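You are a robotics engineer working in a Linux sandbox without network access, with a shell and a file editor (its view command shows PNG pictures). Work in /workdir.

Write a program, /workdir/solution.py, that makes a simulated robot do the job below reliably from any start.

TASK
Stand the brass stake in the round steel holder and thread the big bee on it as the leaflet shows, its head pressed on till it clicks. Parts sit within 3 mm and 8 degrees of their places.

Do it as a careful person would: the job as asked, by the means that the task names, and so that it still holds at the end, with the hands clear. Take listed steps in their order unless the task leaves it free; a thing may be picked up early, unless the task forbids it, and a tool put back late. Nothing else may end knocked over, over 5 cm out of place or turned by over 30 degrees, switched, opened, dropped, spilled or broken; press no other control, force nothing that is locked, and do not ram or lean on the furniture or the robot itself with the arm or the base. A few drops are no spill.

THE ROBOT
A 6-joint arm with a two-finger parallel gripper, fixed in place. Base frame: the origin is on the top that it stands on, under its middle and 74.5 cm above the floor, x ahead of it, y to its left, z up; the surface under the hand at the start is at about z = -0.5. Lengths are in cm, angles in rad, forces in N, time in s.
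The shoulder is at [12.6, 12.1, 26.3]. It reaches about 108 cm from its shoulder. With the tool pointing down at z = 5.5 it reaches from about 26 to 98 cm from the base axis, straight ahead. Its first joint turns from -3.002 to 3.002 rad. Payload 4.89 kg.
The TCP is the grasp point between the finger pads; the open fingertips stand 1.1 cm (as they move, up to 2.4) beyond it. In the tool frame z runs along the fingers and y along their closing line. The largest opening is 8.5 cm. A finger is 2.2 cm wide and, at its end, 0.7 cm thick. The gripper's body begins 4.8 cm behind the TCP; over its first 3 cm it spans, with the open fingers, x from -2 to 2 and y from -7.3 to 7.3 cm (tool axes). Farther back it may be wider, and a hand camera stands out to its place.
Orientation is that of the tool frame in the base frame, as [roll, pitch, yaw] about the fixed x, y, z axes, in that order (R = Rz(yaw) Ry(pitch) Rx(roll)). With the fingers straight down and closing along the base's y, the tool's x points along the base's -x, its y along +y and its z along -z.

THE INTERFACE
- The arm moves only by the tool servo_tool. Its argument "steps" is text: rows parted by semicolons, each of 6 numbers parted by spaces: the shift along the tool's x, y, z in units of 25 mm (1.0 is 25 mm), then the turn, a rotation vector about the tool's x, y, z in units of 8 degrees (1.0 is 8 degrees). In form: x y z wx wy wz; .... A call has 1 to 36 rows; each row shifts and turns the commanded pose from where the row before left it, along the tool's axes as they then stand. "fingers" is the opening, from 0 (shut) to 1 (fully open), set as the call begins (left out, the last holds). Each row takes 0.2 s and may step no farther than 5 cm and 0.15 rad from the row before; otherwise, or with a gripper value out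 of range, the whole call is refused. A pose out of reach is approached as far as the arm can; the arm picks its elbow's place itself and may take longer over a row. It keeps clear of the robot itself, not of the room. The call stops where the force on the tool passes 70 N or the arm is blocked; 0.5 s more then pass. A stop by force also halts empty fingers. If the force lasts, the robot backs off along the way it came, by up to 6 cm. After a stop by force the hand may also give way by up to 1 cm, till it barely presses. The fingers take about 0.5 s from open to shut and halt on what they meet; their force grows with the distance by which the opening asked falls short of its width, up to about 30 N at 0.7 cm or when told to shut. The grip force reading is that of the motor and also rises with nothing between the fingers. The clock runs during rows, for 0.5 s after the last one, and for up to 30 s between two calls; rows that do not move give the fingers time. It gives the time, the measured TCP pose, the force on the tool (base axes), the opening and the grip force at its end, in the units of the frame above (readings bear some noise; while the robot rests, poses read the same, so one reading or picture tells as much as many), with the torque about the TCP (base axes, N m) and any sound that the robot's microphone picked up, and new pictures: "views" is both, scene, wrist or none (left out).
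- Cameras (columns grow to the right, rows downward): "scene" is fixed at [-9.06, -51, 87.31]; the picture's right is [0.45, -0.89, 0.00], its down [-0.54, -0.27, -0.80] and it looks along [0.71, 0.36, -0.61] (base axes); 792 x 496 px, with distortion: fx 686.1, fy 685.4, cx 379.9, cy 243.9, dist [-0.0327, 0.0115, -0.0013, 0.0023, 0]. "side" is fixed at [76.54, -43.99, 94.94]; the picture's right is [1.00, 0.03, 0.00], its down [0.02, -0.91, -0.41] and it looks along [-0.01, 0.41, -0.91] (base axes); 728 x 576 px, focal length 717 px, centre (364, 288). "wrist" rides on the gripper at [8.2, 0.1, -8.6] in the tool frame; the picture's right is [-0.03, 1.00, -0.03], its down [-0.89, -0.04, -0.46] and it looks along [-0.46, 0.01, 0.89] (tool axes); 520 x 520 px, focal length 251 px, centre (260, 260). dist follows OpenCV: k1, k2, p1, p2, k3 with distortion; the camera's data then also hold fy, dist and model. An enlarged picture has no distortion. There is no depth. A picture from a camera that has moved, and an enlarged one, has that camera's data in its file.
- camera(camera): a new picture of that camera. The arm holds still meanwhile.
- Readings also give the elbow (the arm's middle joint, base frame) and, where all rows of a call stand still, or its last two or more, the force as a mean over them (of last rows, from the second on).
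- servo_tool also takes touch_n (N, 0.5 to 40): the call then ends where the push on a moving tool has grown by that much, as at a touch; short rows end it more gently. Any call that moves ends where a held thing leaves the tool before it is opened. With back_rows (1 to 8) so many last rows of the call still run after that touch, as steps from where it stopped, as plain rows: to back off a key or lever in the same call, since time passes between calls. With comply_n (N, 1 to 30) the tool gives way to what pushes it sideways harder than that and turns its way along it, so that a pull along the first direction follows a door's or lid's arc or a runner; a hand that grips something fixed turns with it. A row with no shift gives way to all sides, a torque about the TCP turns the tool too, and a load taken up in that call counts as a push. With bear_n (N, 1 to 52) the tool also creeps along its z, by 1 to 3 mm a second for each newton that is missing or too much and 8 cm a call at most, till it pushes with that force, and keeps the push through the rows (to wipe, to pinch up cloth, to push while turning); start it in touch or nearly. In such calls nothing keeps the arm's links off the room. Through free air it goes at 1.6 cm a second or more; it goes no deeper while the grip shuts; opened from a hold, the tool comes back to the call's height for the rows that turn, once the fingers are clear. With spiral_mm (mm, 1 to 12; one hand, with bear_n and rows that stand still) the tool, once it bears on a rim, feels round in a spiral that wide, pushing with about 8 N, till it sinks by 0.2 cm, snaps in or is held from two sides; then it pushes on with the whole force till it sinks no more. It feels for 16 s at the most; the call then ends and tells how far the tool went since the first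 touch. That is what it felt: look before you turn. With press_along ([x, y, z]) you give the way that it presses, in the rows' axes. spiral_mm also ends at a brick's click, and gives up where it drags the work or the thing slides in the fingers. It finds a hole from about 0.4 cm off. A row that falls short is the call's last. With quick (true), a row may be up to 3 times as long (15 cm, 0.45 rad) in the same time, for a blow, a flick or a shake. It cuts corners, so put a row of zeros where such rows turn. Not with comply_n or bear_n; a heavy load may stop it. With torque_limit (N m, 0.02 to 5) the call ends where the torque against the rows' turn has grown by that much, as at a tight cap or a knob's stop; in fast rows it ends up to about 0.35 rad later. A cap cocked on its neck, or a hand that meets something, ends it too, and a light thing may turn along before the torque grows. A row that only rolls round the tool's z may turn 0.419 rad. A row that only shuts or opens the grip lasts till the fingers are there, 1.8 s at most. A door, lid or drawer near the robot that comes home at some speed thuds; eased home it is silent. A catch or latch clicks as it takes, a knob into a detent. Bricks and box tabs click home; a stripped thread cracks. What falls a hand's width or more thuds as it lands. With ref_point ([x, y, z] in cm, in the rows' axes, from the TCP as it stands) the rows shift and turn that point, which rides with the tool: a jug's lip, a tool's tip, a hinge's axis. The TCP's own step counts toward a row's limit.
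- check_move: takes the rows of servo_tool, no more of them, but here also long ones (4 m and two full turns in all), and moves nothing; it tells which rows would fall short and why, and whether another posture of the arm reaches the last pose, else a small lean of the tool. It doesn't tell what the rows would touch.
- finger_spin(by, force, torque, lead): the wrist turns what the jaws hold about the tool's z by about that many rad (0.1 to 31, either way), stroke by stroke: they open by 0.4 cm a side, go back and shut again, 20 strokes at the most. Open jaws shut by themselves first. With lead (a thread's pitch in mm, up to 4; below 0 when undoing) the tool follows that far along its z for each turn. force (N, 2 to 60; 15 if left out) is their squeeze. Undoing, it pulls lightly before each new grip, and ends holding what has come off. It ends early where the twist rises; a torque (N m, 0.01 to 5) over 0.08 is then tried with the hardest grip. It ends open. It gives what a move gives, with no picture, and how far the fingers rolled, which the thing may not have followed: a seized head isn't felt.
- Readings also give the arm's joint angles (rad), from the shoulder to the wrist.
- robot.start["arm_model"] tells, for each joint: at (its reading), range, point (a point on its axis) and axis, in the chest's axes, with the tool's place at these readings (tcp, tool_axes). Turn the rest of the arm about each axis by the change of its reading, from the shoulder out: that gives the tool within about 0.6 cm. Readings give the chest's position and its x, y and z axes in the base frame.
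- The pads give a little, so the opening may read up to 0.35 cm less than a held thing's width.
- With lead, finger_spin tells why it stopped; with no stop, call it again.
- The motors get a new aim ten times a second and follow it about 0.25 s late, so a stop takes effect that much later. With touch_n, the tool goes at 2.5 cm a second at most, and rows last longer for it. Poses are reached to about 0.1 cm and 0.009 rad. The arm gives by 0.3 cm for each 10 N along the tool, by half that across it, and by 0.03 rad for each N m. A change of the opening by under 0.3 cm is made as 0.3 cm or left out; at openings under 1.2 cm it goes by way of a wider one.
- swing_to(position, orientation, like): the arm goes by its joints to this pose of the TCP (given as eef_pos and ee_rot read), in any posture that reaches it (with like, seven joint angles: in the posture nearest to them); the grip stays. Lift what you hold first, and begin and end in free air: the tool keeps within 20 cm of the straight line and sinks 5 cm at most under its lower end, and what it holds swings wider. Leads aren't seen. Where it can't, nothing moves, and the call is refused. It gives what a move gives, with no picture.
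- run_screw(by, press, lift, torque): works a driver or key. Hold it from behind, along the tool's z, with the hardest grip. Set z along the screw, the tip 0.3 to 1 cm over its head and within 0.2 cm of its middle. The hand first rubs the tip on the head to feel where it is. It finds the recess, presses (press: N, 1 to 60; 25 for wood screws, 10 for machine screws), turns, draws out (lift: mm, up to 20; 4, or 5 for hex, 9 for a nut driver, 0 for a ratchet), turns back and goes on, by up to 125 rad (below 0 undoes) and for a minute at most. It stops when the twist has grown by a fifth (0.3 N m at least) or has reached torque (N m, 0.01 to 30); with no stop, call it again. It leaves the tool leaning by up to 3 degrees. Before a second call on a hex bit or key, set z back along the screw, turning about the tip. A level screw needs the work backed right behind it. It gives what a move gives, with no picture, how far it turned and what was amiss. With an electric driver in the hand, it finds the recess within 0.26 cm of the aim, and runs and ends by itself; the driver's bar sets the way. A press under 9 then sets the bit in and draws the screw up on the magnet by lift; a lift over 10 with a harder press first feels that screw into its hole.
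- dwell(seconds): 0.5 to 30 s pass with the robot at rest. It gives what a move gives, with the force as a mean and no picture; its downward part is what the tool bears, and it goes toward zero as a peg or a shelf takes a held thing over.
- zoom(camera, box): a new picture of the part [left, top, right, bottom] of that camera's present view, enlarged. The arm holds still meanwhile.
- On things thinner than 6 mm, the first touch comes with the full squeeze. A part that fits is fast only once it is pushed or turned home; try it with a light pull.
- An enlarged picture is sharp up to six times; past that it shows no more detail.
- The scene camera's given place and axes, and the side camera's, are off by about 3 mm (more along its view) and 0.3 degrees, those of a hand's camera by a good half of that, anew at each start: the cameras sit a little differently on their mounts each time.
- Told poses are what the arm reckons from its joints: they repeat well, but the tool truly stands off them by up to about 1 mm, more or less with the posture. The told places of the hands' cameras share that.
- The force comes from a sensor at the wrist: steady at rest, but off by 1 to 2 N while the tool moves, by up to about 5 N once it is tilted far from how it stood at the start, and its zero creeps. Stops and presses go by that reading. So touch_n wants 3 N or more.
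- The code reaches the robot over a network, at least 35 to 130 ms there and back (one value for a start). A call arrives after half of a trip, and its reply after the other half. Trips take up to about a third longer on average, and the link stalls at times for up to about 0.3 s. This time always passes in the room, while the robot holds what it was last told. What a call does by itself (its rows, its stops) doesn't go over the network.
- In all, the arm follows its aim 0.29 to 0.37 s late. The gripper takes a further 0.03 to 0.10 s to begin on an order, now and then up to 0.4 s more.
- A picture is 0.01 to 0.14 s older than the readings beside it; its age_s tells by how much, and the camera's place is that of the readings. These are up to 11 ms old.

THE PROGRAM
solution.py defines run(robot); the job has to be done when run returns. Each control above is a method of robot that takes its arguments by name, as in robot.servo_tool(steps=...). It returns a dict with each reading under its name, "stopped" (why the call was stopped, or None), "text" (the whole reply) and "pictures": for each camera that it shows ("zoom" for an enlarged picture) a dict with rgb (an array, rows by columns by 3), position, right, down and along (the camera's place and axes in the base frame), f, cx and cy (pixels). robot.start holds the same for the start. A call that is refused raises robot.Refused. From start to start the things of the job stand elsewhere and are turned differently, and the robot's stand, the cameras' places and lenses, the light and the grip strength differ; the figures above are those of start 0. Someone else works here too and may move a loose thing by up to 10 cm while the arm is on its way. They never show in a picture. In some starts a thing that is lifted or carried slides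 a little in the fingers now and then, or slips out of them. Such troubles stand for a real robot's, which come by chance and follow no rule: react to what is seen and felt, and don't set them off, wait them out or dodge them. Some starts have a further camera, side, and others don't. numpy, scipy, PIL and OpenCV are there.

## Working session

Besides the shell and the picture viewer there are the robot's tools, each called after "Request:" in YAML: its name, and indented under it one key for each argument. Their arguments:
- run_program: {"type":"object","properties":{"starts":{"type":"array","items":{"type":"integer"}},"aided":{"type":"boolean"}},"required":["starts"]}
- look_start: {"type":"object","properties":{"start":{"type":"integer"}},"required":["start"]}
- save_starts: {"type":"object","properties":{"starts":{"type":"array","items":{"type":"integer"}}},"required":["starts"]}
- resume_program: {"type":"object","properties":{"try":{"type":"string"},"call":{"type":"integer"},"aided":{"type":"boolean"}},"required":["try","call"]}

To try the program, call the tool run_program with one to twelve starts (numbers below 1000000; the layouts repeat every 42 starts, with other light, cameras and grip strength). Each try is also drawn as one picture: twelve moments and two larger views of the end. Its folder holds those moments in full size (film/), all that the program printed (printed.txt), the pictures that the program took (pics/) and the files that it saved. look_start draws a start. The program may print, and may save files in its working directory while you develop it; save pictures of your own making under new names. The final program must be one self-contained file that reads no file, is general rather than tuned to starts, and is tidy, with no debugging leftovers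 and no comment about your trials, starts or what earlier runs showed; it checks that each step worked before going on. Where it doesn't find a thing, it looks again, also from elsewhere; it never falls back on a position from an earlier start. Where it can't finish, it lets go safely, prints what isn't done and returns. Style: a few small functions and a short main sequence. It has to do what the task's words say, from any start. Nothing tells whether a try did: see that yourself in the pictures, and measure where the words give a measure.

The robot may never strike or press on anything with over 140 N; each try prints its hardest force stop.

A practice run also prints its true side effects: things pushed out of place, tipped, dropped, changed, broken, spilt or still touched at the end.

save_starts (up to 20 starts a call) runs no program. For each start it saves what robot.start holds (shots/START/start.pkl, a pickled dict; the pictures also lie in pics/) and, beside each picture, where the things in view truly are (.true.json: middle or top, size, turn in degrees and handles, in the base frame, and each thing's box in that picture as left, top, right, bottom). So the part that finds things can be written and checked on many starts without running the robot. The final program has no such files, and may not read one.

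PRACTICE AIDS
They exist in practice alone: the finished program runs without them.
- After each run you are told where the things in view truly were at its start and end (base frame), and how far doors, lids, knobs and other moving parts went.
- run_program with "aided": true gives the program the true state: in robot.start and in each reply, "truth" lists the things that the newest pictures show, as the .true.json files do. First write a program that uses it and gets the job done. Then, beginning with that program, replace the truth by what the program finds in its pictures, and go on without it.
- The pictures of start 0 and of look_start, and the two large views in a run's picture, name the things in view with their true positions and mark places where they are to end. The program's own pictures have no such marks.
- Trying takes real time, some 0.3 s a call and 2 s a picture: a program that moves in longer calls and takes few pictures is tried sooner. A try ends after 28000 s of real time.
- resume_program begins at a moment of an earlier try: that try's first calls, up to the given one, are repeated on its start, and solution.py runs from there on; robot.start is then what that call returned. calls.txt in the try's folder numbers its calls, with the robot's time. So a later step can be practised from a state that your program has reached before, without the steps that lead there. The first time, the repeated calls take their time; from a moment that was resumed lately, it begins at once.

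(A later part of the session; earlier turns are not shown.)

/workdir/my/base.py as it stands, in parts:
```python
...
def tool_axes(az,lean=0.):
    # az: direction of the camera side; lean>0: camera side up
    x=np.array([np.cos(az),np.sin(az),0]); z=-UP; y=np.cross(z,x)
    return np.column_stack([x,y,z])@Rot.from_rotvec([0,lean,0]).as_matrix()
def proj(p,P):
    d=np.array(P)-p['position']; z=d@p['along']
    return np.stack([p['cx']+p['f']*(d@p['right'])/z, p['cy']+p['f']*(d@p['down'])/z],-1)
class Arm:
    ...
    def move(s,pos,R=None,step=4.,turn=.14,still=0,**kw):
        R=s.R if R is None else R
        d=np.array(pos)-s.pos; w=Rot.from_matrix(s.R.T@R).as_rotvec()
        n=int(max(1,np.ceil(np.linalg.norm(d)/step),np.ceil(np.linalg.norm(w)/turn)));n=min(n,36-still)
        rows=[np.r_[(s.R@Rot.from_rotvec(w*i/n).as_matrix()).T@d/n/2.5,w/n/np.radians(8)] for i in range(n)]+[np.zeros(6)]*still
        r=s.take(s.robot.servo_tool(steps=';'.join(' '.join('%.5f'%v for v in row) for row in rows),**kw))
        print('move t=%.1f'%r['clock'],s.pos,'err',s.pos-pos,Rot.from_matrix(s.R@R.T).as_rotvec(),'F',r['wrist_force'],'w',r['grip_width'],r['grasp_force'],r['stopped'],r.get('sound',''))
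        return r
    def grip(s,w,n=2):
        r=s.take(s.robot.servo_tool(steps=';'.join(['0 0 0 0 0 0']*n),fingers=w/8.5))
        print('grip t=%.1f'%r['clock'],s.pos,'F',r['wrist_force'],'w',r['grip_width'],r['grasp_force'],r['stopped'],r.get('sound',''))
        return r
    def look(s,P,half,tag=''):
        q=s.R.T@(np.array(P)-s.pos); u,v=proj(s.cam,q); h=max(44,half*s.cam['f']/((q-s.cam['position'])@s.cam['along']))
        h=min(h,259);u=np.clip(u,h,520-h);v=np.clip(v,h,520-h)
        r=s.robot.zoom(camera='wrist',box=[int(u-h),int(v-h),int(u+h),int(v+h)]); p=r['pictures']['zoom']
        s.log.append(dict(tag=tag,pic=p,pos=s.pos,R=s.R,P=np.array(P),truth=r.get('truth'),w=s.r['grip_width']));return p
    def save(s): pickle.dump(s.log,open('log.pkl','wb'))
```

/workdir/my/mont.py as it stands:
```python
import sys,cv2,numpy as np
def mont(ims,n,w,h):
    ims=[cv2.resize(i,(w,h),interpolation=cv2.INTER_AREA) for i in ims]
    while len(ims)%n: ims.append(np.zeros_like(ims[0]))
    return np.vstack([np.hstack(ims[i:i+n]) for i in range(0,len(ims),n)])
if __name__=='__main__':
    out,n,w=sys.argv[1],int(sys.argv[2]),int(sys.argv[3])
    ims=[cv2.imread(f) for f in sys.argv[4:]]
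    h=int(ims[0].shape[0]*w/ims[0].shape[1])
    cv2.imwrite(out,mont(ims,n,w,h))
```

Request:
resume_program:
  try: "006_start0"
  call: 50
  aided: true

```text
start 0: the program ran to its end; ended at 237 s after 115 calls; force stops 0; side effects: none; picture: runs/007_start0/film.png
truly, at the start (base frame, cm): round steel holder middle [75.7, 5.4, 1.2], turned -69.0 degrees; brass stake middle [89.5, 6.4, 8.1], turned -31.0 degrees; tapered tail bead middle [57.9, 14.6, 0.5], turned 52.0 degrees; flat bead middle [62.8, 6.7, 0.1], turned 123.0 degrees; flat bead middle [83.9, -11.0, 0.1], turned 144.0 degrees; flat bead middle [57.8, -8.6, 0.1], turned 143.0 degrees; pair of large wings middle [98.0, -3.2, 0.2], turned -11.0 degrees; barrel bead middle [60.8, -2.8, 0.3], turned 103.0 degrees; bee head middle [83.1, -5.0, 0.7], turned -157.0 degrees; guide plate middle [42.3, -9.4, 0.2], turned -15.0 degrees; thumb nut middle [57.1, 1.3, 0.2], turned 98.0 degrees; cutter die middle [43.2, 1.4, 2.0], turned -30.0 degrees; thumb nut middle [55.5, 8.5, 0.2], turned 97.0 degrees; can strip middle [41.4, 13.0, 0.8], turned -15.0 degrees; strip rest middle [41.4, 13.0, 0.1], turned -15.0 degrees; round punch middle [23.7, -3.2, 2.5], turned -2.0 degrees
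truly, at the end (base frame, cm): round steel holder middle [75.7, 5.4, 1.2], turned -69.0 degrees; brass stake middle [75.7, 5.2, 8.1], turned -31.0 degrees; tapered tail bead middle [75.7, 5.1, 8.1], turned 54.0 degrees; flat bead middle [75.7, 5.1, 9.7], turned 128.0 degrees; flat bead middle [75.7, 5.1, 10.7], turned 107.0 degrees; flat bead middle [75.7, 5.0, 11.8], turned 129.0 degrees; pair of large wings middle [74.9, 4.9, 13.0], turned 94.0 degrees; barrel bead middle [75.7, 4.9, 14.3], turned 160.0 degrees; bee head middle [83.1, -5.0, 0.7], turned -157.0 degrees; thumb nut middle [57.1, 1.3, 0.2], turned 98.0 degrees; thumb nut middle [55.5, 8.5, 0.2], turned 97.0 degrees; cutter die middle [43.2, 1.4, 2.0], turned -30.0 degrees; can strip middle [41.4, 13.0, 0.8], turned -15.0 degrees; bee leaflet middle [87.6, 23.3, 12.8], turned -3.0 degrees; strip rest middle [41.4, 13.0, 0.1], turned -15.0 degrees; wooden stake rest middle [89.2, 6.2, 1.0], turned -5.0 degrees
one 
    brass stake [75.7, 5.2, 8.1] -34.0 1 [0.1, 16.1]
    tapered tail bead [75.6, 5.2, 8.1] 51.0 1 [7.1, 9.2]
grip t=102.0 [62.78  6.72  1.99] F [-0.5, 0.1, -0.5] w 3.59 30.4 None 
move t=113.7 [75.66  5.01 16.99] err [-0.04  0.01 -0.11] [0.003 0.002 0.001] F [-0.7, 0.3, 0.1] w 3.59 30.1 None 
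move t=116.8 [75.66  5.02 12.56] err [-0.04  0.02  0.01] [-0.004 -0.002  0.001] F [-0.5, 0.7, -0.6] w 3.59 29.8 None 
    brass stake [75.7, 5.2, 8.1] -32.0 2 [0.1, 16.1]
    flat bead [75.7, 5.1, 9.7] 127.0 2 [9.0, 10.3]
    flat bead [83.9, -11.0, 0.1] 144.0 0 [-0.5, 0.6]
    flat bead [57.8, -8.6, 0.1] 143.0 0 [-0.5, 0.6]
grip t=130.8 [ 83.92 -11.     1.99] F [-0.5, -0.2, 0.3] w 3.55 30.3 None 
move t=142.7 [75.69  5.   17.03] err [-0.01  0.   -0.07] [-0.002 -0.003 -0.004] F [-1.0, 0.1, 0.0] w 3.55 29.5 None 
move t=145.5 [75.71  5.03 13.18] err [0.01 0.03 0.08] [-0.002 -0.003  0.005] F [-0.9, -0.4, -0.4] w 3.55 29.2 None 
    brass stake [75.7, 5.2, 8.1] -32.0 2 [0.1, 16.1]
    flat bead [75.7, 5.1, 9.7] 127.0 2 [9.0, 10.3]
    flat bead [75.7, 5.0, 10.8] 106.0 2 [10.1, 11.4]
    flat bead [57.8, -8.6, 0.1] 143.0 0 [-0.5, 0.6]
grip t=158.7 [57.82 -8.65  2.01] F [-0.8, 0.7, -0.4] w 3.55 29.5 None 
move t=170.8 [75.73  5.06 17.04] err [ 0.03  0.06 -0.06] [-0.005 -0.003  0.003] F [-1.0, -0.1, -0.5] w 3.55 30.0 None 
move t=173.1 [75.66  5.05 14.17] err [-0.04  0.05 -0.03] [ 0.003 -0.001  0.003] F [-0.9, 0.0, -0.2] w 3.55 30.1 None 
    brass stake [75.7, 5.2, 8.1] -32.0 2 [0.1, 16.1]
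    flat bead [75.7, 5.2, 9.7] 127.0 2 [9.0, 10.3]
    flat bead [75.7, 5.1, 10.8] 106.0 2 [10.1, 11.4]
    flat bead [75.7, 5.0, 11.9] 128.0 2 [11.2, 12.5]
grip t=187.3 [97.32 -3.86  2.28] F [0.0, 0.0, 0.6] w 1.41 29.6 None 
move t=200.9 [75.7   4.38 17.32] err [ 0.    -0.051 -0.008] [ 0.     0.003 -0.001] F [-0.4, 0.3, -0.3] w 1.41 29.5 None 
move t=202.7 [75.71  4.42 15.58] err [ 0.01  -0.011  0.052] [ 0.     0.003 -0.001] F [-1.0, 0.4, -0.6] w 1.41 29.9 None 
    brass stake [75.7, 5.2, 8.1] -31.0 2 [0.1, 16.1]
    pair of large wings [74.9, 4.9, 13.1] 94.0 2 [12.2, 13.9]
grip t=217.9 [60.77 -2.75  1.94] F [-0.2, 0.3, -0.9] w 2.89 29.8 None 
move t=230.2 [75.74  4.97 17.11] err [ 0.04 -0.03  0.01] [0.    0.003 0.001] F [-0.4, -0.3, -0.2] w 2.89 30.0 None 
move t=231.6 [75.75  5.01 16.29] err [ 0.05  0.01 -0.01] [-0.003 -0.008  0.002] F [-0.9, 0.1, -0.7] w 2.89 29.7 None 
    brass stake [75.7, 5.2, 8.1] -31.0 2 [0.1, 16.1]
    barrel bead [75.7, 4.9, 14.3] 160.0 2 [13.4, 15.2]
```

```bash
cd /workdir; tail -2 runs/007_start0/calls.txt; python3 my/mont.py my/a.png 8 240 $(ls runs/007_start0/pics/*zoom.png | tail -24); cat my/base.py > solution.py; cat >> solution.py <<'E'
import io,contextlib
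def get(T,n): return [t for t in T if n in t['name']]
def show(robot,a,names,cam='wrist'):
    T=robot.camera(camera=cam)['truth']
    for n in names:
        for t in get(T,n): print('   ',t['name'],t['centre'],t['yaw'],t['tilt'],t['foot_top_z'])
    return T
def Q(f,*x,**k):
    with contextlib.redirect_stdout(io.StringIO()): return f(*x,**k)
def run(robot):
    a=Arm(robot)
    az=np.radians(113); h=np.array([np.cos(az),np.sin(az),0]); c=np.array([83.1,-5,.7])-.6*h
    az2=az
    R=tool_axes(az,0.); g=np.array([0,0,1.45]); P=c-R@g
    Q(a.move,[70,-10,25],tool_axes(np.pi),fingers=4/8.5)
    Q(a.move,[P[0],P[1],25],R);Q(a.move,P+[0,0,3],R,still=2); a.look(c,2.5,'pre_head')
    Q(a.move,P,R,step=.4,touch_n=5); a.grip(0,3);Q(a.move,P+[0,0,22],R); show(robot,a,['head'])
    Q(a.move,[72,0,28],tool_axes(np.radians(25),0.))
    R=tool_axes(np.radians(25),np.pi/2)
    Q(a.move,[72,0,28],R);print(a.r['joint angles'],a.r['stopped'])
    tip=np.array([75.7,4.85,16.1])
    hov=tip+[0,0,1.1+.5]-R@g
    Q(a.move,hov+[0,0,1]-2.5*R[:,2],R,still=2); a.look(tip,2.5,'tip_head');a.look(tip,7,'tip_head')
    a.move(hov,R,still=2); a.look(a.pos+R@g,2.5,'held_head');show(robot,a,['head'])
    a.move(hov-[0,0,2],R,step=.1,touch_n=4);show(robot,a,['head','barrel'])
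    for f in (8,15,22,30,40):
        a.move(a.pos-[0,0,1.2],R,step=.05,touch_n=f);print([l for l in a.r['text'].split('\n')[12:]],[k for k in a.r if 'ound' in k]);show(robot,a,['head','barrel'])
        if 'click' in a.r['text']: break
    a.look(a.pos+R@g,2.5,'home_head')
    a.grip(4.5,3);Q(a.move,a.pos-4*R[:,2],R,step=1,still=2);a.look(tip,3,'after_head');show(robot,a,['head','barrel','wings'])
    robot.zoom(camera='side',box=[310,140,430,260]); robot.zoom(camera='scene',box=[250,190,390,310]); robot.camera(camera='side')
    a.save()
E
```

```text
164 236.6 s servo_tool
165 236.8 s camera
```

View /workdir/my/a.png

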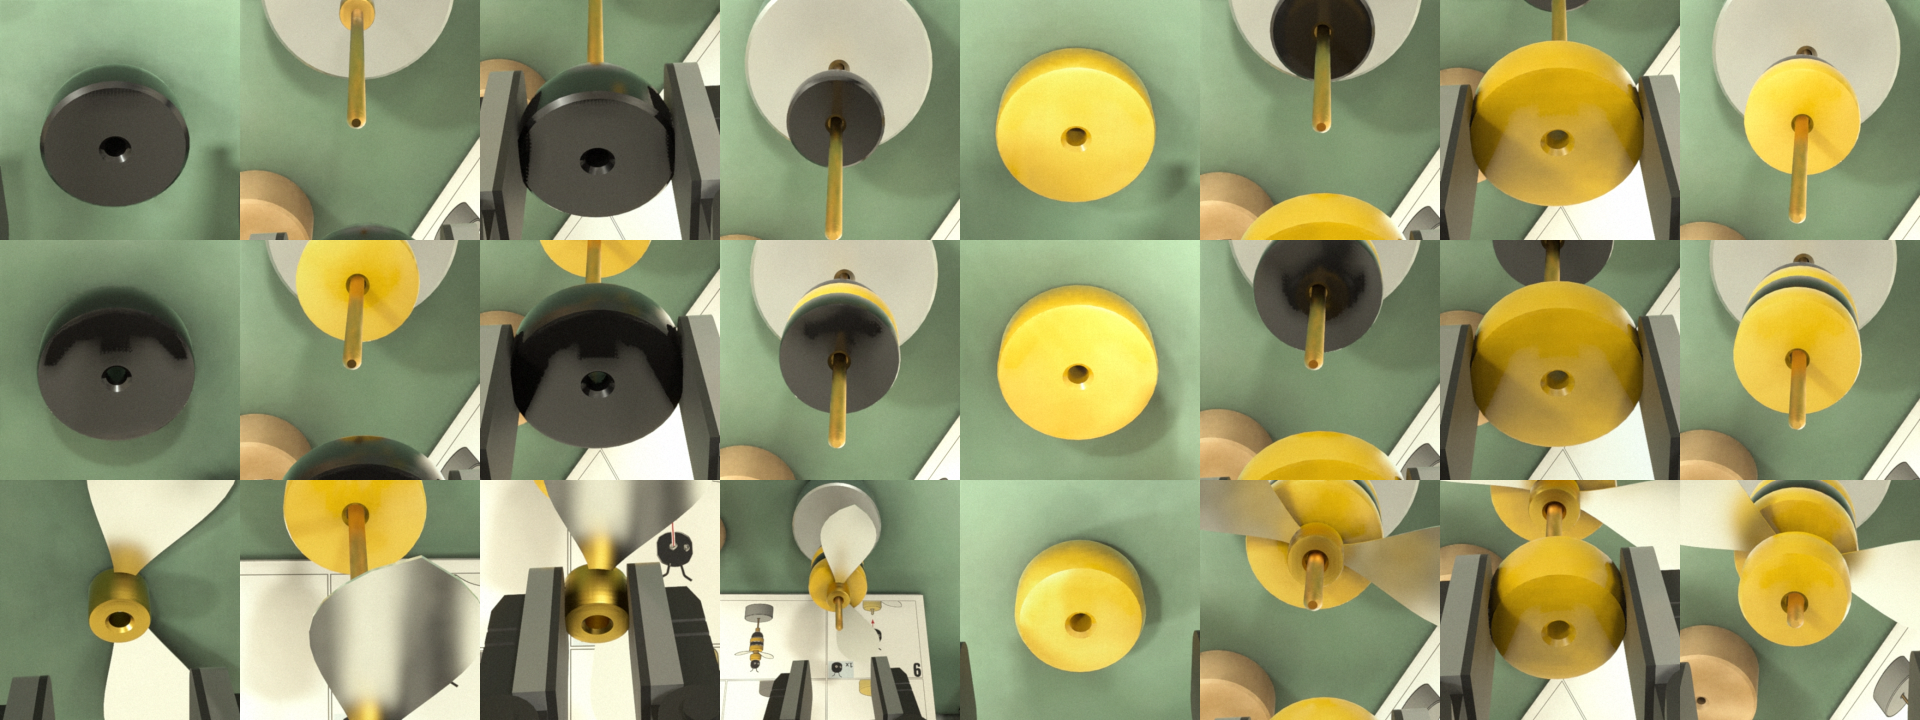

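Request:
resume_program:
  try: "007_start0"
  call: 164
  aided: true

```text
start 0: the program ran to its end; ended at 294 s after 37 calls; force stops 0; side effects: none; picture: runs/008_start0/film.png
truly, at the start (base frame, cm): round steel holder middle [75.7, 5.4, 1.2], turned -69.0 degrees; brass stake middle [89.5, 6.4, 8.1], turned -31.0 degrees; tapered tail bead middle [57.9, 14.6, 0.5], turned 52.0 degrees; flat bead middle [62.8, 6.7, 0.1], turned 123.0 degrees; flat bead middle [83.9, -11.0, 0.1], turned 144.0 degrees; flat bead middle [57.8, -8.6, 0.1], turned 143.0 degrees; pair of large wings middle [98.0, -3.2, 0.2], turned -11.0 degrees; barrel bead middle [60.8, -2.8, 0.3], turned 103.0 degrees; bee head middle [83.1, -5.0, 0.7], turned -157.0 degrees; guide plate middle [42.3, -9.4, 0.2], turned -15.0 degrees; thumb nut middle [57.1, 1.3, 0.2], turned 98.0 degrees; cutter die middle [43.2, 1.4, 2.0], turned -30.0 degrees; thumb nut middle [55.5, 8.5, 0.2], turned 97.0 degrees; can strip middle [41.4, 13.0, 0.8], turned -15.0 degrees; strip rest middle [41.4, 13.0, 0.1], turned -15.0 degrees; round punch middle [23.7, -3.2, 2.5], turned -2.0 degrees
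truly, at the end (base frame, cm): round steel holder middle [75.7, 5.4, 1.2], turned -69.0 degrees; brass stake middle [75.4, 5.5, 8.1], turned -33.0 degrees; tapered tail bead middle [75.4, 5.5, 8.1], turned 52.0 degrees; flat bead middle [75.4, 5.6, 9.6], turned 127.0 degrees; flat bead middle [75.4, 5.5, 10.7], turned 106.0 degrees; flat bead middle [75.3, 5.5, 11.8], turned 127.0 degrees; pair of large wings middle [74.5, 5.5, 13.0], turned 93.0 degrees; barrel bead middle [75.2, 5.6, 14.3], turned 158.0 degrees; bee head middle [55.9, -1.1, 0.7], turned -116.0 degrees; thumb nut middle [55.5, 8.5, 0.2], turned 97.0 degrees; wooden stake rest middle [89.2, 6.2, 1.0], turned -5.0 degrees; bee leaflet middle [87.6, 23.3, 12.8], turned -3.0 degrees; cutter die middle [43.2, 1.4, 2.0], turned -29.0 degrees; guide plate middle [42.3, -9.4, 0.2], turned -15.0 degrees; can strip middle [41.4, 13.0, 0.8], turned -15.0 degrees; strip rest middle [41.4, 13.0, 0.1], turned -15.0 degrees
 21.2]
move t=261.7 [73.48  3.13 19.84] err [-0.906 -1.107  4.14 ] [-0.045  0.028  0.004] F [1.7, 1.5, -0.7] w 2.36 29.6 stopped in row 6: the arm was blocked (forearm on something outside); the commanded pose is now the measured one 
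    bee head [74.8, 3.7, 20.4] 114.0 3 [18.6, 22.2]
    barrel bead [75.8, 4.9, 14.3] 160.0 2 [13.4, 15.2]
move t=267.4 [73.4   2.98 18.71] err [-0.08 -0.15  0.07] [-0.045  0.028  0.005] F [1.5, 1.3, 0.0] w 2.36 29.7 None 
['hardest press of base, trunk or arm so far: 76 N', 'stops so far: 2'] []
    bee head [74.7, 3.6, 19.3] 114.0 3 [17.5, 21.0]
    barrel bead [75.8, 4.9, 14.3] 160.0 2 [13.4, 15.2]
move t=273.2 [73.44  2.94 17.59] err [ 0.04 -0.04  0.08] [-0.049  0.02   0.004] F [1.7, 1.5, -0.9] w 2.36 29.7 None 
['chest axes: [[1.0, 0.0, 0.0], [0.0, 1.0, 0.0], [0.0, 0.0, 1.0]]', 'hardest press of base, trunk or arm so far: 76 N', 'stops so far: 2'] []
    bee head [74.7, 3.5, 18.2] 114.0 3 [16.4, 19.9]
    barrel bead [75.8, 4.9, 14.3] 160.0 2 [13.4, 15.2]
move t=278.9 [73.32  2.88 16.43] err [-0.12 -0.06  0.04] [-0.049  0.02   0.003] F [1.6, 1.7, 0.1] w 2.36 29.3 None 
['chest axes: [[1.0, 0.0, 0.0], [0.0, 1.0, 0.0], [0.0, 0.0, 1.0]]', 'hardest press of base, trunk or arm so far: 76 N', 'stops so far: 2'] []
    bee head [74.6, 3.5, 17.0] 114.0 3 [15.2, 18.7]
    barrel bead [75.8, 4.9, 14.3] 160.0 2 [13.4, 15.2]
move t=283.7 [73.32  2.79 17.46] err [ 0.   -0.09  2.23] [-0.04   0.02   0.006] F [1.7, 1.7, -0.7] w 2.36 29.8 stopped in row 17: the arm was blocked (forearm on something outside); the commanded pose is now the measured one 
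['chest axes: [[1.0, 0.0, 0.0], [0.0, 1.0, 0.0], [0.0, 0.0, 1.0]]', 'hardest press of base, trunk or arm so far: 80 N', 'stops so far: 3', 'stopped in row 17: the arm was blocked (forearm on something outside); the commanded pose is now the measured one'] []
    bee head [74.6, 3.4, 18.0] 114.0 3 [16.3, 19.8]
    barrel bead [75.8, 4.9, 14.3] 160.0 2 [13.4, 15.2]
move t=289.4 [73.29  2.71 16.34] err [-0.03 -0.08  0.08] [-0.04   0.019  0.005] F [2.3, 1.7, -0.4] w 2.36 29.9 None 
['hardest press of base, trunk or arm so far: 80 N', 'stops so far: 3'] []
    bee head [74.6, 3.3, 16.9] 114.0 3 [15.2, 18.7]
    barrel bead [75.8, 4.9, 14.3] 161.0 2 [13.4, 15.2]
grip t=291.2 [73.3   2.7  16.32] F [2.0, 1.3, 0.9] w 4.48 0.1 None 
    bee head [55.9, -1.1, 0.7] -116.0 90 [-1.0, 2.4]
    barrel bead [75.2, 5.6, 14.3] 158.0 2 [13.4, 15.1]
    pair of large wings [74.5, 5.5, 13.0] 93.0 2 [12.2, 13.8]
```

```bash
cd /workdir; head -12 runs/008_start0/printed.txt | cut -c1-200; ls runs/008_start0/pics | tail -30 | grep png | tr '\n' ' '; sed -n '165,175p' runs/008_start0/calls.txt; python3 my/mont.py my/a.png 3 640 $(ls runs/008_start0/film/*.png | tail -1) $(ls runs/008_start0/pics/*side.png | tail -1) $(ls runs/008_start0/pics/*zoom.png | tail -7 | head -4)
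```

```text
grip t=247.7 [83.41 -5.52  2.13] F [-0.7, 0.0, -0.4] w 2.36 30.5 None 
    bee head [83.0, -5.0, 22.7] -157.0 90 [21.5, 24.0]
[-0.527, 0.778, 0.0, 2.044, 4.3, 0.613, 3.061] None
move t=258.9 [73.41  3.4  18.75] err [-0.976 -0.837  1.05 ] [-0.044  0.029  0.005] F [1.8, 0.7, -0.2] w 2.36 30.1 stopped in row 2: the arm was blocked (forearm on something outside); the commanded po
    bee head [74.7, 4.0, 19.4] 114.0 3 [17.6, 21.2]
move t=261.7 [73.48  3.13 19.84] err [-0.906 -1.107  4.14 ] [-0.045  0.028  0.004] F [1.7, 1.5, -0.7] w 2.36 29.6 stopped in row 6: the arm was blocked (forearm on something outside); the commanded po
    bee head [74.8, 3.7, 20.4] 114.0 3 [18.6, 22.2]
    barrel bead [75.8, 4.9, 14.3] 160.0 2 [13.4, 15.2]
move t=267.4 [73.4   2.98 18.71] err [-0.08 -0.15  0.07] [-0.045  0.028  0.005] F [1.5, 1.3, 0.0] w 2.36 29.7 None 
['hardest press of base, trunk or arm so far: 76 N', 'stops so far: 2'] []
    bee head [74.7, 3.6, 19.3] 114.0 3 [17.5, 21.0]
    barrel bead [75.8, 4.9, 14.3] 160.0 2 [13.4, 15.2]
212_zoom.png 214_zoom.png 215_wrist.png 217_wrist.png 219_wrist.png 222_wrist.png 224_wrist.png 226_wrist.png 229_wrist.png 230_zoom.png 233_zoom.png 234_wrist.png 235_zoom.png 236_zoom.png 237_side.png 165 236.8 s camera
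166 238.7 s servo_tool
167 241.3 s servo_tool
168 243.7 s servo_tool
169 243.8 s zoom
170 246.2 s servo_tool
171 247.7 s servo_tool
172 249.8 s servo_tool
173 249.9 s camera
174 252.9 s servo_tool
175 256.1 s servo_tool
```

View /workdir/my/a.png

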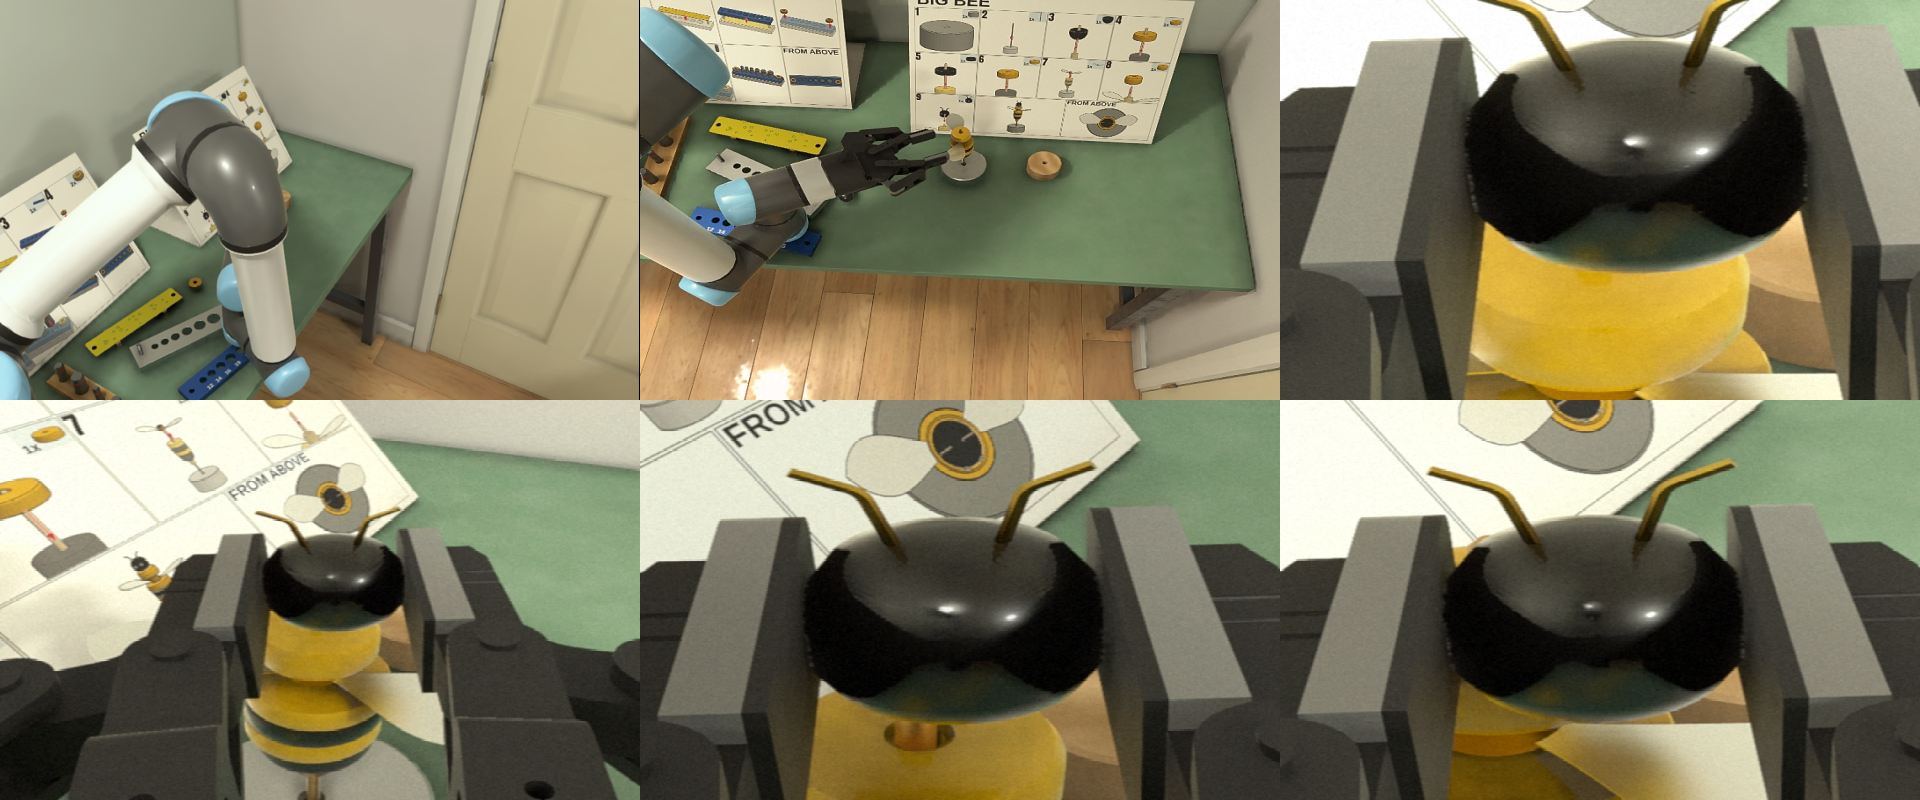

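```bash
cd /workdir; cat > /tmp/a.py <<'E'
import pickle,json,glob,numpy as np,cv2,os
from scipy.spatial.transform import Rotation as Rot
np.set_printoptions(precision=2,suppress=True,linewidth=200)
rows=[];keys=set()
for s in sorted(map(int,os.listdir('shots'))):
    d=pickle.load(open(f'shots/{s}/start.pkl','rb')); m=d['arm_model']; P=np.array(m['point']);A=np.array(m['axis'])
    n=A[1]; pl=lambda v:np.linalg.norm(v-(v@n)*n)
    w=d['pictures']['wrist'];R=Rot.from_euler('xyz',d['ee_rot']).as_matrix()
    rows.append(np.r_[P[0]+d['chest position'],pl(P[3]-P[1]),pl(P[4]-P[3]),(P[5]-P[0])@n,pl((P[6]-P[5])*[1,1,0]),P[5][2]-m['tcp'][2],R.T@(w['position']-d['eef_pos']),R.T@w['along'],w['f']])
    keys.add(tuple((c,p['rgb'].shape[:2] if c=='wrist' else '', p.get('model')) for c,p in d['pictures'].items()))
rows=np.array(rows);print(rows.min(0));print(rows.max(0));print(keys)
E
python3 /tmp/a.py
mkdir -p src; cat > src/10_geom.py <<'E'
"""Stand the brass stake in the steel holder and build the big bee on it.

Lengths are in cm, angles in rad; poses are 4x4 matrices in the base frame.
"""
import itertools

import cv2
import numpy as np
from scipy import ndimage
from scipy.spatial.transform import Rotation

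UP = np.array([0.0, 0.0, 1.0])


class Trouble(Exception):
    """A step did not work out."""


# ---------------------------------------------------------------- geometry

def pose(position=(0, 0, 0), turn=(0, 0, 0)):
    out = np.eye(4)
    out[:3, :3] = Rotation.from_rotvec(turn).as_matrix()
    out[:3, 3] = position
    return out


def apply(frame, points):
    return np.asarray(points) @ frame[:3, :3].T + frame[:3, 3]


def shifted(frame, by):
    return pose(by) @ frame


def unit(v):
    return v / np.maximum(np.linalg.norm(v, axis=-1, keepdims=True), 1e-9)


def wrap(angle):
    return (angle + np.pi) % (2 * np.pi) - np.pi


def heading(angle):
    return np.array([np.cos(angle), np.sin(angle), 0.0])


def bearing(v):
    return np.arctan2(v[1], v[0])


def hand_pose(position, azimuth, lean):
    """Tool pose with a level closing line, the camera side facing `azimuth` and raised by `lean`."""
    return pose(position, azimuth * UP) @ pose(turn=(np.pi, 0, 0)) @ pose(turn=(0, lean, 0))


def hand_angles(tool):
    return wrap(bearing(tool[:3, 1]) + np.pi / 2), np.arctan2(tool[2, 0], -tool[2, 2])


def fingertip(opening):
    """How far the fingertips stand beyond the TCP."""
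    return np.sqrt(5.715 ** 2 - (opening / 2 - 0.6) ** 2) - 3.28


def project(pic, points):
    """Pixel of each point; points behind the camera land far outside the picture."""
    d = np.asarray(points) - pic["position"]
    depth = np.maximum(d @ pic["along"], 1e-3)
    return np.stack([pic["cx"] + pic["f"] * (d @ pic["right"]) / depth,
                     pic["cy"] + pic["f"] * (d @ pic["down"]) / depth], -1)


def sample(image, pixels):
    """Image values at a 2-D array of pixels, zero outside the image."""
    return cv2.remap(image, np.clip(pixels, -9, 9999).astype(np.float32), None, cv2.INTER_LINEAR)


E
cat > src/30_match.py <<'E'
# ---------------------------------------------------------------- outline matching

def edge_strength(pic, blur, pixels, normals):
    """Height of the colour step across an outline, less that along it."""
    if blur not in pic:
        smooth = cv2.GaussianBlur(pic["rgb"].astype(np.float32), (0, 0), blur)
        pic[blur] = [cv2.Sobel(smooth, cv2.CV_32F, dx, 1 - dx, scale=0.31 * blur) for dx in (1, 0)]
    gx, gy = (sample(g, pixels) for g in pic[blur])
    nx, ny = normals[:, :1], normals[:, 1:]
    across = np.linalg.norm(gx * nx + gy * ny, axis=-1)
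    along = np.linalg.norm(gx * ny - gy * nx, axis=-1)
    return across, np.maximum(across - 2 * along - 2, 0)


def seen_outline(pic, shape, frame):
    """Points of a shape's outline that lie in the picture, their pixels and their normals there."""
    points, tangents = shape(apply(np.linalg.inv(frame), pic["position"]))
    pixels = project(pic, apply(frame, points))
    along = unit(project(pic, apply(frame, points + 0.01 * unit(tangents))) - pixels)
    keep = ((pixels > 3) & (pixels < np.array(pic["rgb"].shape[1::-1]) - 4)).all(1)
    if "fingers" in pic:
        keep &= sample(pic["fingers"], pixels[None])[0] == 0
    return apply(frame, points[keep]), pixels[keep], along[keep, ::-1] * [1, -1]


def flow(frame, modes, points):
    """Motion of the points under each mode (a shift and a turn about the frame's origin)."""
    return modes[:, None, :3] + np.cross(modes[:, None, 3:], points - frame[:3, 3])


def nudged(frame, twist):
    return shifted(pose(turn=twist[3:]) @ shifted(frame, -frame[:3, 3]), frame[:3, 3] + twist[:3])


def coarse_match(pic, shape, frame, modes):
    """Best placing of the outline on a grid over the first two modes, and its score."""
    points, pixels, normals = (v[::2] for v in seen_outline(pic, shape, frame))
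    if len(points) < 10:
        return frame, 0.0
    motion = flow(frame, modes[:2], points)
    spans = np.linalg.norm(project(pic, points + motion) - pixels, axis=-1).max(1)
    axes = [np.linspace(-1, 1, 2 * min(int(s / 3) + 1, 35) + 1) for s in spans]
    grid = np.stack(np.meshgrid(*axes), -1).reshape(-1, 2)
    _, clean = edge_strength(pic, 3.0, project(pic, points + np.tensordot(grid, motion, 1)), normals)
    score = (clean / (clean + 15)).mean(1)
    return nudged(frame, grid[score.argmax()] @ modes[:2]), score.max()


def edge_offsets(pic, shape, frame, modes, reach):
    """Per outline point: the distance to the likeliest edge, its change per mode, and its weight."""
    points, pixels, normals = seen_outline(pic, shape, frame)
    if len(points) == 0:
        return np.zeros(1), np.zeros((1, len(modes))), np.zeros(1)
    steps = np.linspace(-reach, reach, 41)
    across, clean = edge_strength(pic, 1.2, pixels + steps[:, None, None] * normals, normals)
    peaks = (across == ndimage.maximum_filter1d(across, 5, axis=0, mode="constant", cval=1e9))
    trust = peaks * clean / (clean + 15)
    best = (trust * np.exp(-(steps[:, None] / reach) ** 2)).argmax(0)
    slopes = ((project(pic, points + 0.01 * flow(frame, modes, points)) - pixels) * normals).sum(-1).T / 0.01
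    return steps[best], slopes, trust[best, np.arange(len(best))]


def refine(pics, shape, frame, modes):
    """Pull the outline onto the edges; gives the pose and the share of the outline that found one."""
    moved = np.zeros(len(modes))
    for reach in (9, 7, 5, 4, 3, 3):
        found = [edge_offsets(pic, shape, frame, modes, reach) for pic in pics]
        offset, slopes, trust = (np.concatenate(v) for v in zip(*found))
        step = np.zeros(len(modes))
        for _ in range(5):
            weight = 0.3 * trust / (1 + ((offset - slopes @ step) / (0.3 * reach)) ** 2) ** 2
            step = np.linalg.solve((slopes.T * weight) @ slopes + np.eye(len(modes)),
                                   (slopes.T * weight) @ offset - moved)
        moved += step
        frame = nudged(frame, step @ modes)
    return frame, np.mean((abs(offset - slopes @ step) < 1.5) & (trust > 0.25))


def match(pics, shape, guesses, modes):
    """Fit a shape to the pictures, from the best of some guessed poses."""
    frame, _ = max((coarse_match(pics[0], shape, g, modes) for g in guesses), key=lambda m: m[1])
    return refine(pics, shape, frame, modes)


def freedom(shifts, turns=(0, 0, 0), axes=np.eye(4)):
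    """Modes of a fit: how far it may shift along and turn about each of the axes."""
    modes = np.kron(np.eye(2), axes[:3, :3].T) * np.r_[shifts, turns][:, None]
    return modes[modes.any(1)]


E
cat > src/20_shapes.py <<'E'
# ---------------------------------------------------------------- shapes
# A shape maps the camera's place in its own frame to points of its outline and their tangents.

def joined(*outlines):
    return tuple(np.concatenate(v) for v in zip(*outlines))


def polyline(corners, spacing=0.08):
    corners = np.asarray(corners, float)
    sides = np.diff(corners, axis=0)
    ends = np.r_[0, np.cumsum(np.linalg.norm(sides, axis=1))]
    at = np.arange(spacing / 2, ends[-1], spacing)
    i = np.searchsorted(ends, at) - 1
    return corners[i] + sides[i] * ((at - ends[i]) / (ends[i + 1] - ends[i]))[:, None], sides[i]


def circle(z, radius):
    a = np.linspace(0, 2 * np.pi, 73)
    return np.stack([radius * np.cos(a), radius * np.sin(a), np.full(73, z)], 1)


def silhouette(profile, eye, spacing=0.08):
    """Outline of a convex turned body given as (height, radius) pairs."""
    points = np.concatenate([circle(z, r) for z, r in profile])
    axes = np.linalg.svd((points.mean(0) - eye)[None])[2]
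    rays = (points - eye) @ axes.T
    hull = cv2.convexHull((1e3 * rays[:, 1:] / rays[:, :1]).astype(np.float32), returnPoints=False)[:, 0]
    return polyline(points[np.r_[hull, hull[0]]], spacing)


def turned(profile, mouth):
    """Shape of a turned body with a bore: its silhouette and the rims of the end that is in view."""
    spacing = max(r for _, r in profile) / 22

    def shape(eye):
        z, r = profile[-1] if eye[2] > 0 else profile[0]
        rims = [polyline(circle(z, v), spacing) for v in (r, mouth) if abs(eye[2]) > abs(z) + 1]
        return joined(silhouette(profile, eye, spacing), *rims)
    return shape


def open_pads(opening):
    """Shape of the finger pads' free edges in the tool frame."""
    y, z = opening / 2, fingertip(opening)
    edge = np.array([(1.1, y + 0.7, z), (1.1, y, z), (-1.1, y, z), (-1.1, y, z - 3.2)])
    return lambda eye: joined(polyline(edge, 0.05), polyline(edge * [1, -1, 1], 0.05))


E
cat > my/dev.py <<'E'
import glob,pickle,json,os,sys,time
for f in sorted(glob.glob('/workdir/src/*.py')): exec(compile(open(f).read(),f,'exec'))
np.set_printoptions(precision=3,suppress=True,linewidth=200)
from mont import mont
def draw(pic,shape,frame,im=None,col=(0,0,255),k=1):
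    if im is None: im=cv2.resize(pic['rgb'][...,::-1].copy(),None,fx=k,fy=k,interpolation=cv2.INTER_CUBIC)
    for p in seen_outline(pic,shape,frame)[1]: cv2.circle(im,tuple(np.round(((p+.5)*k-.5)*16).astype(int)),16,col,-1,cv2.LINE_AA,4)
    return im
def tool_of(d):
    T=np.eye(4);T[:3,:3]=Rotation.from_euler('xyz',d['ee_rot']).as_matrix();T[:3,3]=d['eef_pos'];return T
def oldlog(r):
    L=pickle.load(open(glob.glob(f'/workdir/runs/{r:03d}_*/log.pkl')[0],'rb'))
    for e in L:
        T=np.eye(4);T[:3,:3]=e['R'];T[:3,3]=e['pos'];e['T']=T
    return L
E
cat > my/t1.py <<'E'
from dev import *
D=[];ims=[]
for s in sorted(map(int,os.listdir('../shots'))):
    d=pickle.load(open(f'../shots/{s}/start.pkl','rb'));p=d['pictures']['wrist'];T=tool_of(d)
    F,q=match([p],open_pads(8.5),[T],freedom((.7,.7,.7),axes=T))
    D.append(np.r_[(np.linalg.inv(T)@F)[:3,3],q])
    if s in (0,3): ims.append(draw(p,open_pads(8.5),F,k=4)[1150:1650,350:1700])
D=np.array(D);print(D[:6]);print(D.mean(0),D.std(0),D.min(0),D.max(0))
cv2.imwrite('a.png',np.vstack(ims))
E
cd my; python3 t1.py
```

```text
[  5.97  -0.01  26.28  42.5   39.19  13.39   9.97  24.18   7.18  -0.59  -8.83  -0.5   -0.07   0.86 214.3 ]
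[  6.02   0.02  26.32  42.51  39.21  13.4   10.03  24.23   8.2    0.58  -8.12  -0.35   0.07   0.94 271.6 ]
{(('scene', '', 'radial'), ('wrist', (520, 520), None), ('side', '', None))}
[[ 0.008 -0.109 -0.093  0.799]
 [ 0.117  0.135 -0.303  0.775]
 [-0.039  0.154 -0.201  0.795]
 [ 0.033  0.032 -0.541  0.82 ]
 [-0.042 -0.236 -0.208  0.799]
 [-0.036 -0.027 -0.093  0.783]]
[-0.05  -0.013 -0.136  0.766] [0.171 0.13  0.186 0.062] [-0.747 -0.237 -0.541  0.525] [0.257 0.475 0.264 0.885]
```

View /workdir/my/a.png

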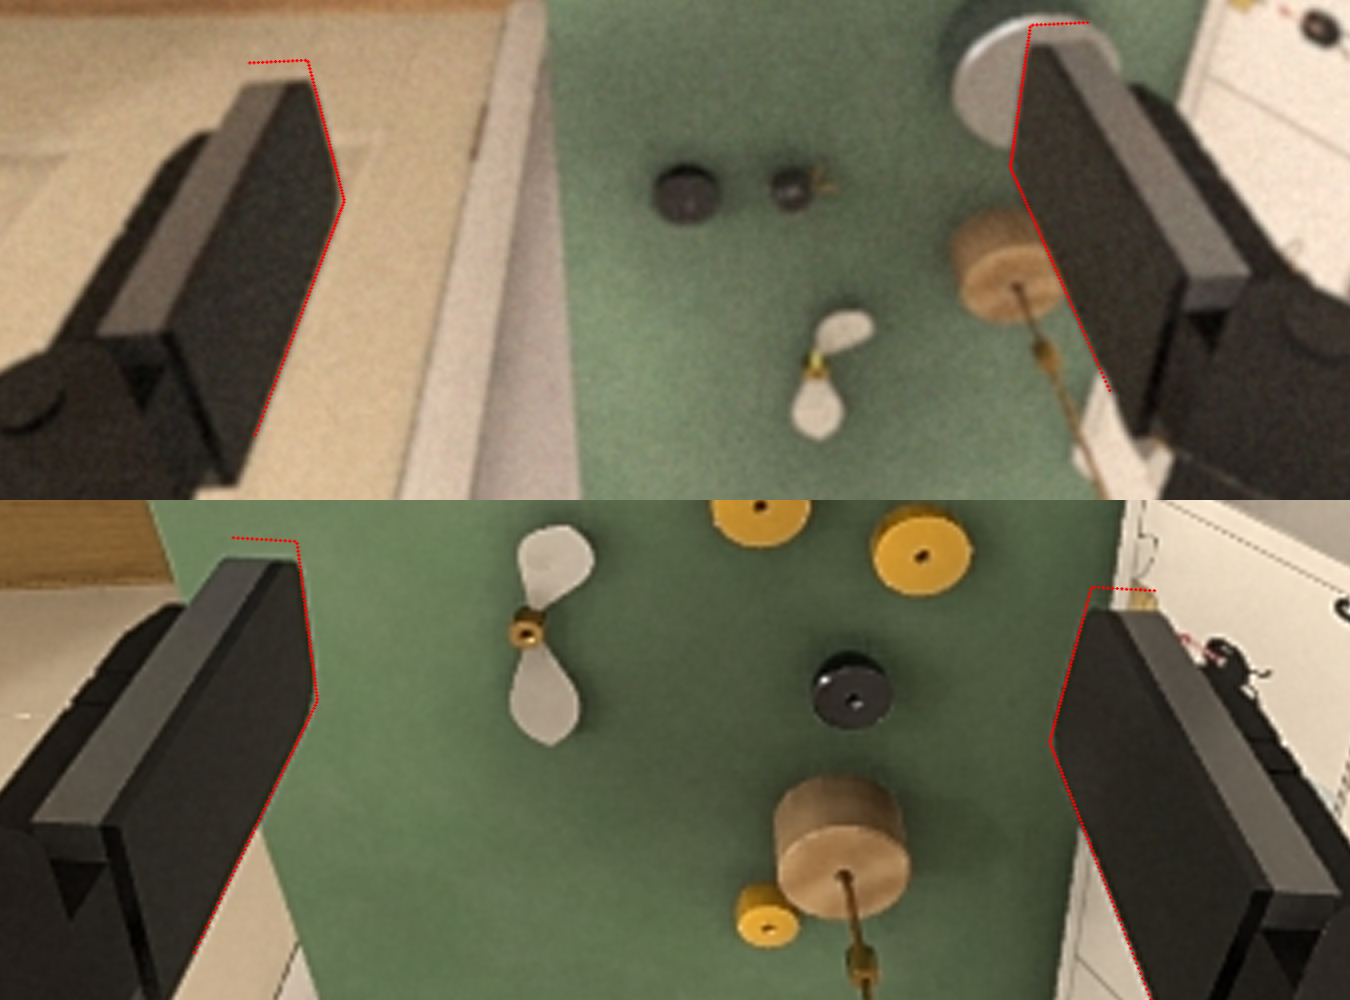

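```bash
cd /workdir/my; cat > ba.py <<'E'
from dev import *
from scipy.optimize import least_squares
from scipy.spatial import cKDTree
def fixcam(pic,T,c):
    p=dict(pic);R=T[:3,:3];Q=Rotation.from_rotvec(R@c[3:]).as_matrix()
    p['position']=pic['position']+R@c[:3]
    for k in('right','down','along'):p[k]=Q@pic[k]
    return p
def edges(pic,shape,F,reach):
    pts,px,n=seen_outline(pic,shape,F);o,_,t=edge_offsets(pic,shape,F,freedom((1,1,1)),reach)
    k=t>.25
    return (px+o[:,None]*n)[k],t[k]
def resid(pic,shape,F,E):
    pts,tg=shape(apply(np.linalg.inv(F),pic['position']));px=project(pic,apply(F,pts));al=unit(project(pic,apply(F,pts+.01*unit(tg)))-px)
    _,i=cKDTree(px).query(E[0],k=4);d=E[0][:,None]-px[i];r=d[...,0]*al[i][...,1]-d[...,1]*al[i][...,0]
    j=(abs(r)+.05*np.linalg.norm(d,axis=-1)).argmin(1)
    return abs(r[np.arange(len(r)),j])*np.sqrt(E[1])
def bundle(x0,sig,views,reaches=(12,6,4,3),nfev=12):
    x=np.array(x0,float)
    for reach in reaches:
        E=[edges(*v,reach) for v in views(x)]
        f=lambda x:np.concatenate([resid(*v,e) for v,e in zip(views(x),E)]+[(x-x0)/sig])
        r=least_squares(f,x,loss='cauchy',f_scale=reach/5,x_scale=sig,diff_step=None,max_nfev=nfev);x=r.x
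        print(reach,np.median(abs(r.fun)),len(r.fun))
    return x
E
cat > t2.py <<'E'
from ba import *
L5=oldlog(5);L7=oldlog(7)
obs=[e for e in L5 if 'flat' in e['tag'] or 'barrel' in e['tag'] or 'holder' in e['tag']]+[e for e in L7 if e['tag'] in('pre_flat','pre_barrel')]
cs=sorted({tuple(np.round(e['P'][:2],1)) for e in obs})
def shapes(d):
    return dict(flat=turned([(-d[0],d[1]),(-d[2],1.8),(d[2],1.8),(d[0],d[1])],d[3]),barrel=turned([(-d[4],d[5]),(-d[6],d[7]),(d[6],d[7]),(d[4],d[5])],d[3]),holder=turned([(-1.7,3.8),(d[8],d[9]),(1.7,d[10])],d[11]))
d0=[.55,1.75,.3,.33,.8,1.25,.3,1.45,1.55,3.8,3.65,.42]
kind=lambda e:[k for k in('flat','barrel','holder') if k in e['tag']][0]
P0={}
for e in obs:
    F,q=match([e['pic']],shapes(d0)[kind(e)],[pose(e['P'])],freedom((.6,.6,.5)));print(e['tag'],F[:3,3],q);e['F']=F
x0=np.r_[np.zeros(6),d0,np.concatenate([e['F'][:3,3] for e in obs])];sig=np.r_[[1e-4]*6,[.1]*12,[.3]*3*len(obs)]
views=lambda x:[(e['pic'],shapes(x[6:18])[kind(e)],pose(x[18+3*i:21+3*i])) for i,e in enumerate(obs)]
x=bundle(x0,sig,views,(8,4,3),8);print(x[6:18])
M=x[18:].reshape(-1,3);hh=dict(flat=.55,barrel=.8,holder=1.7)
def f(y):
    o=[]
    for e,m in zip(obs,M):
        R=e['R'];c=e['pic']['position'];i=cs.index(tuple(np.round(e['P'][:2],1)))
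        o.append(c+R@y[:3]+Rotation.from_rotvec(R@y[3:6]).apply(m-c)-np.r_[y[7+2*i:9+2*i],y[6]+hh[kind(e)]])
    return np.r_[np.ravel(o),y[3:6]*.02/.003]
r=least_squares(f,np.r_[np.zeros(7),np.ravel(cs)]);print(r.x[:7],r.x[3:6]*1000,r.x[7:]);print(r.fun[:-3].reshape(-1,3).T)
np.save('cam0.npy',r.x[:6])
cv2.imwrite('a.png',mont([draw(*v) for v in [views(x)[i] for i in (0,1,2,3,8,9)]],3,520,520))
E
time python3 t2.py
```

```text
round steel holder [75.778  5.338  1.275] 0.8215384615384616
round steel holder [75.793  5.364  1.306] 0.7777777777777778
flat bead [62.852  6.562  0.117] 0.8940809968847352
flat bead [62.887  6.613  0.109] 0.8598130841121495
flat bead [ 84.028 -11.061   0.087] 0.794392523364486
flat bead [ 84.091 -10.97    0.097] 0.7071651090342679
flat bead [57.842 -8.731  0.139] 0.8691588785046729
flat bead [57.902 -8.676  0.122] 0.8535825545171339
barrel bead [60.916 -2.832  0.357] 0.47706422018348627
barrel bead [60.935 -2.799  0.313] 0.49226006191950467
pre_flat [62.849  6.589  0.122] 0.8722741433021807
pre_flat [ 84.096 -10.887  -0.047] 0.5233644859813084
pre_flat [57.877 -8.692  0.141] 0.8878504672897196
pre_barrel [60.739 -2.808  0.501] 0.5623100303951368
8 0.30361980167657243 4280
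4 0.3153897489908042 4213
3 0.22128714538341437 4002
[0.537 1.756 0.4   0.301 0.685 1.323 0.395 1.443 1.538 3.799 3.638 0.434]
[ 0.012  0.078  0.061 -0.002  0.002 -0.003 -0.535] [-1.757  2.465 -2.835] [ 57.786  -8.605  60.798  -2.747  62.783   6.688  75.661   5.413  83.968 -10.909]
[[-0.003  0.003  0.008 -0.007 -0.009  0.008 -0.006  0.008 -0.006 -0.002 -0.001  0.001 -0.002  0.008]
 [ 0.008 -0.008 -0.009  0.004 -0.038  0.004 -0.009  0.014  0.002 -0.04   0.005  0.034 -0.006  0.038]
 [ 0.046  0.05  -0.031 -0.01  -0.055 -0.016 -0.008  0.001  0.054  0.045 -0.017 -0.151  0.     0.091]]
real	0m12.579s
user	0m13.976s
sys	0m0.428s
```

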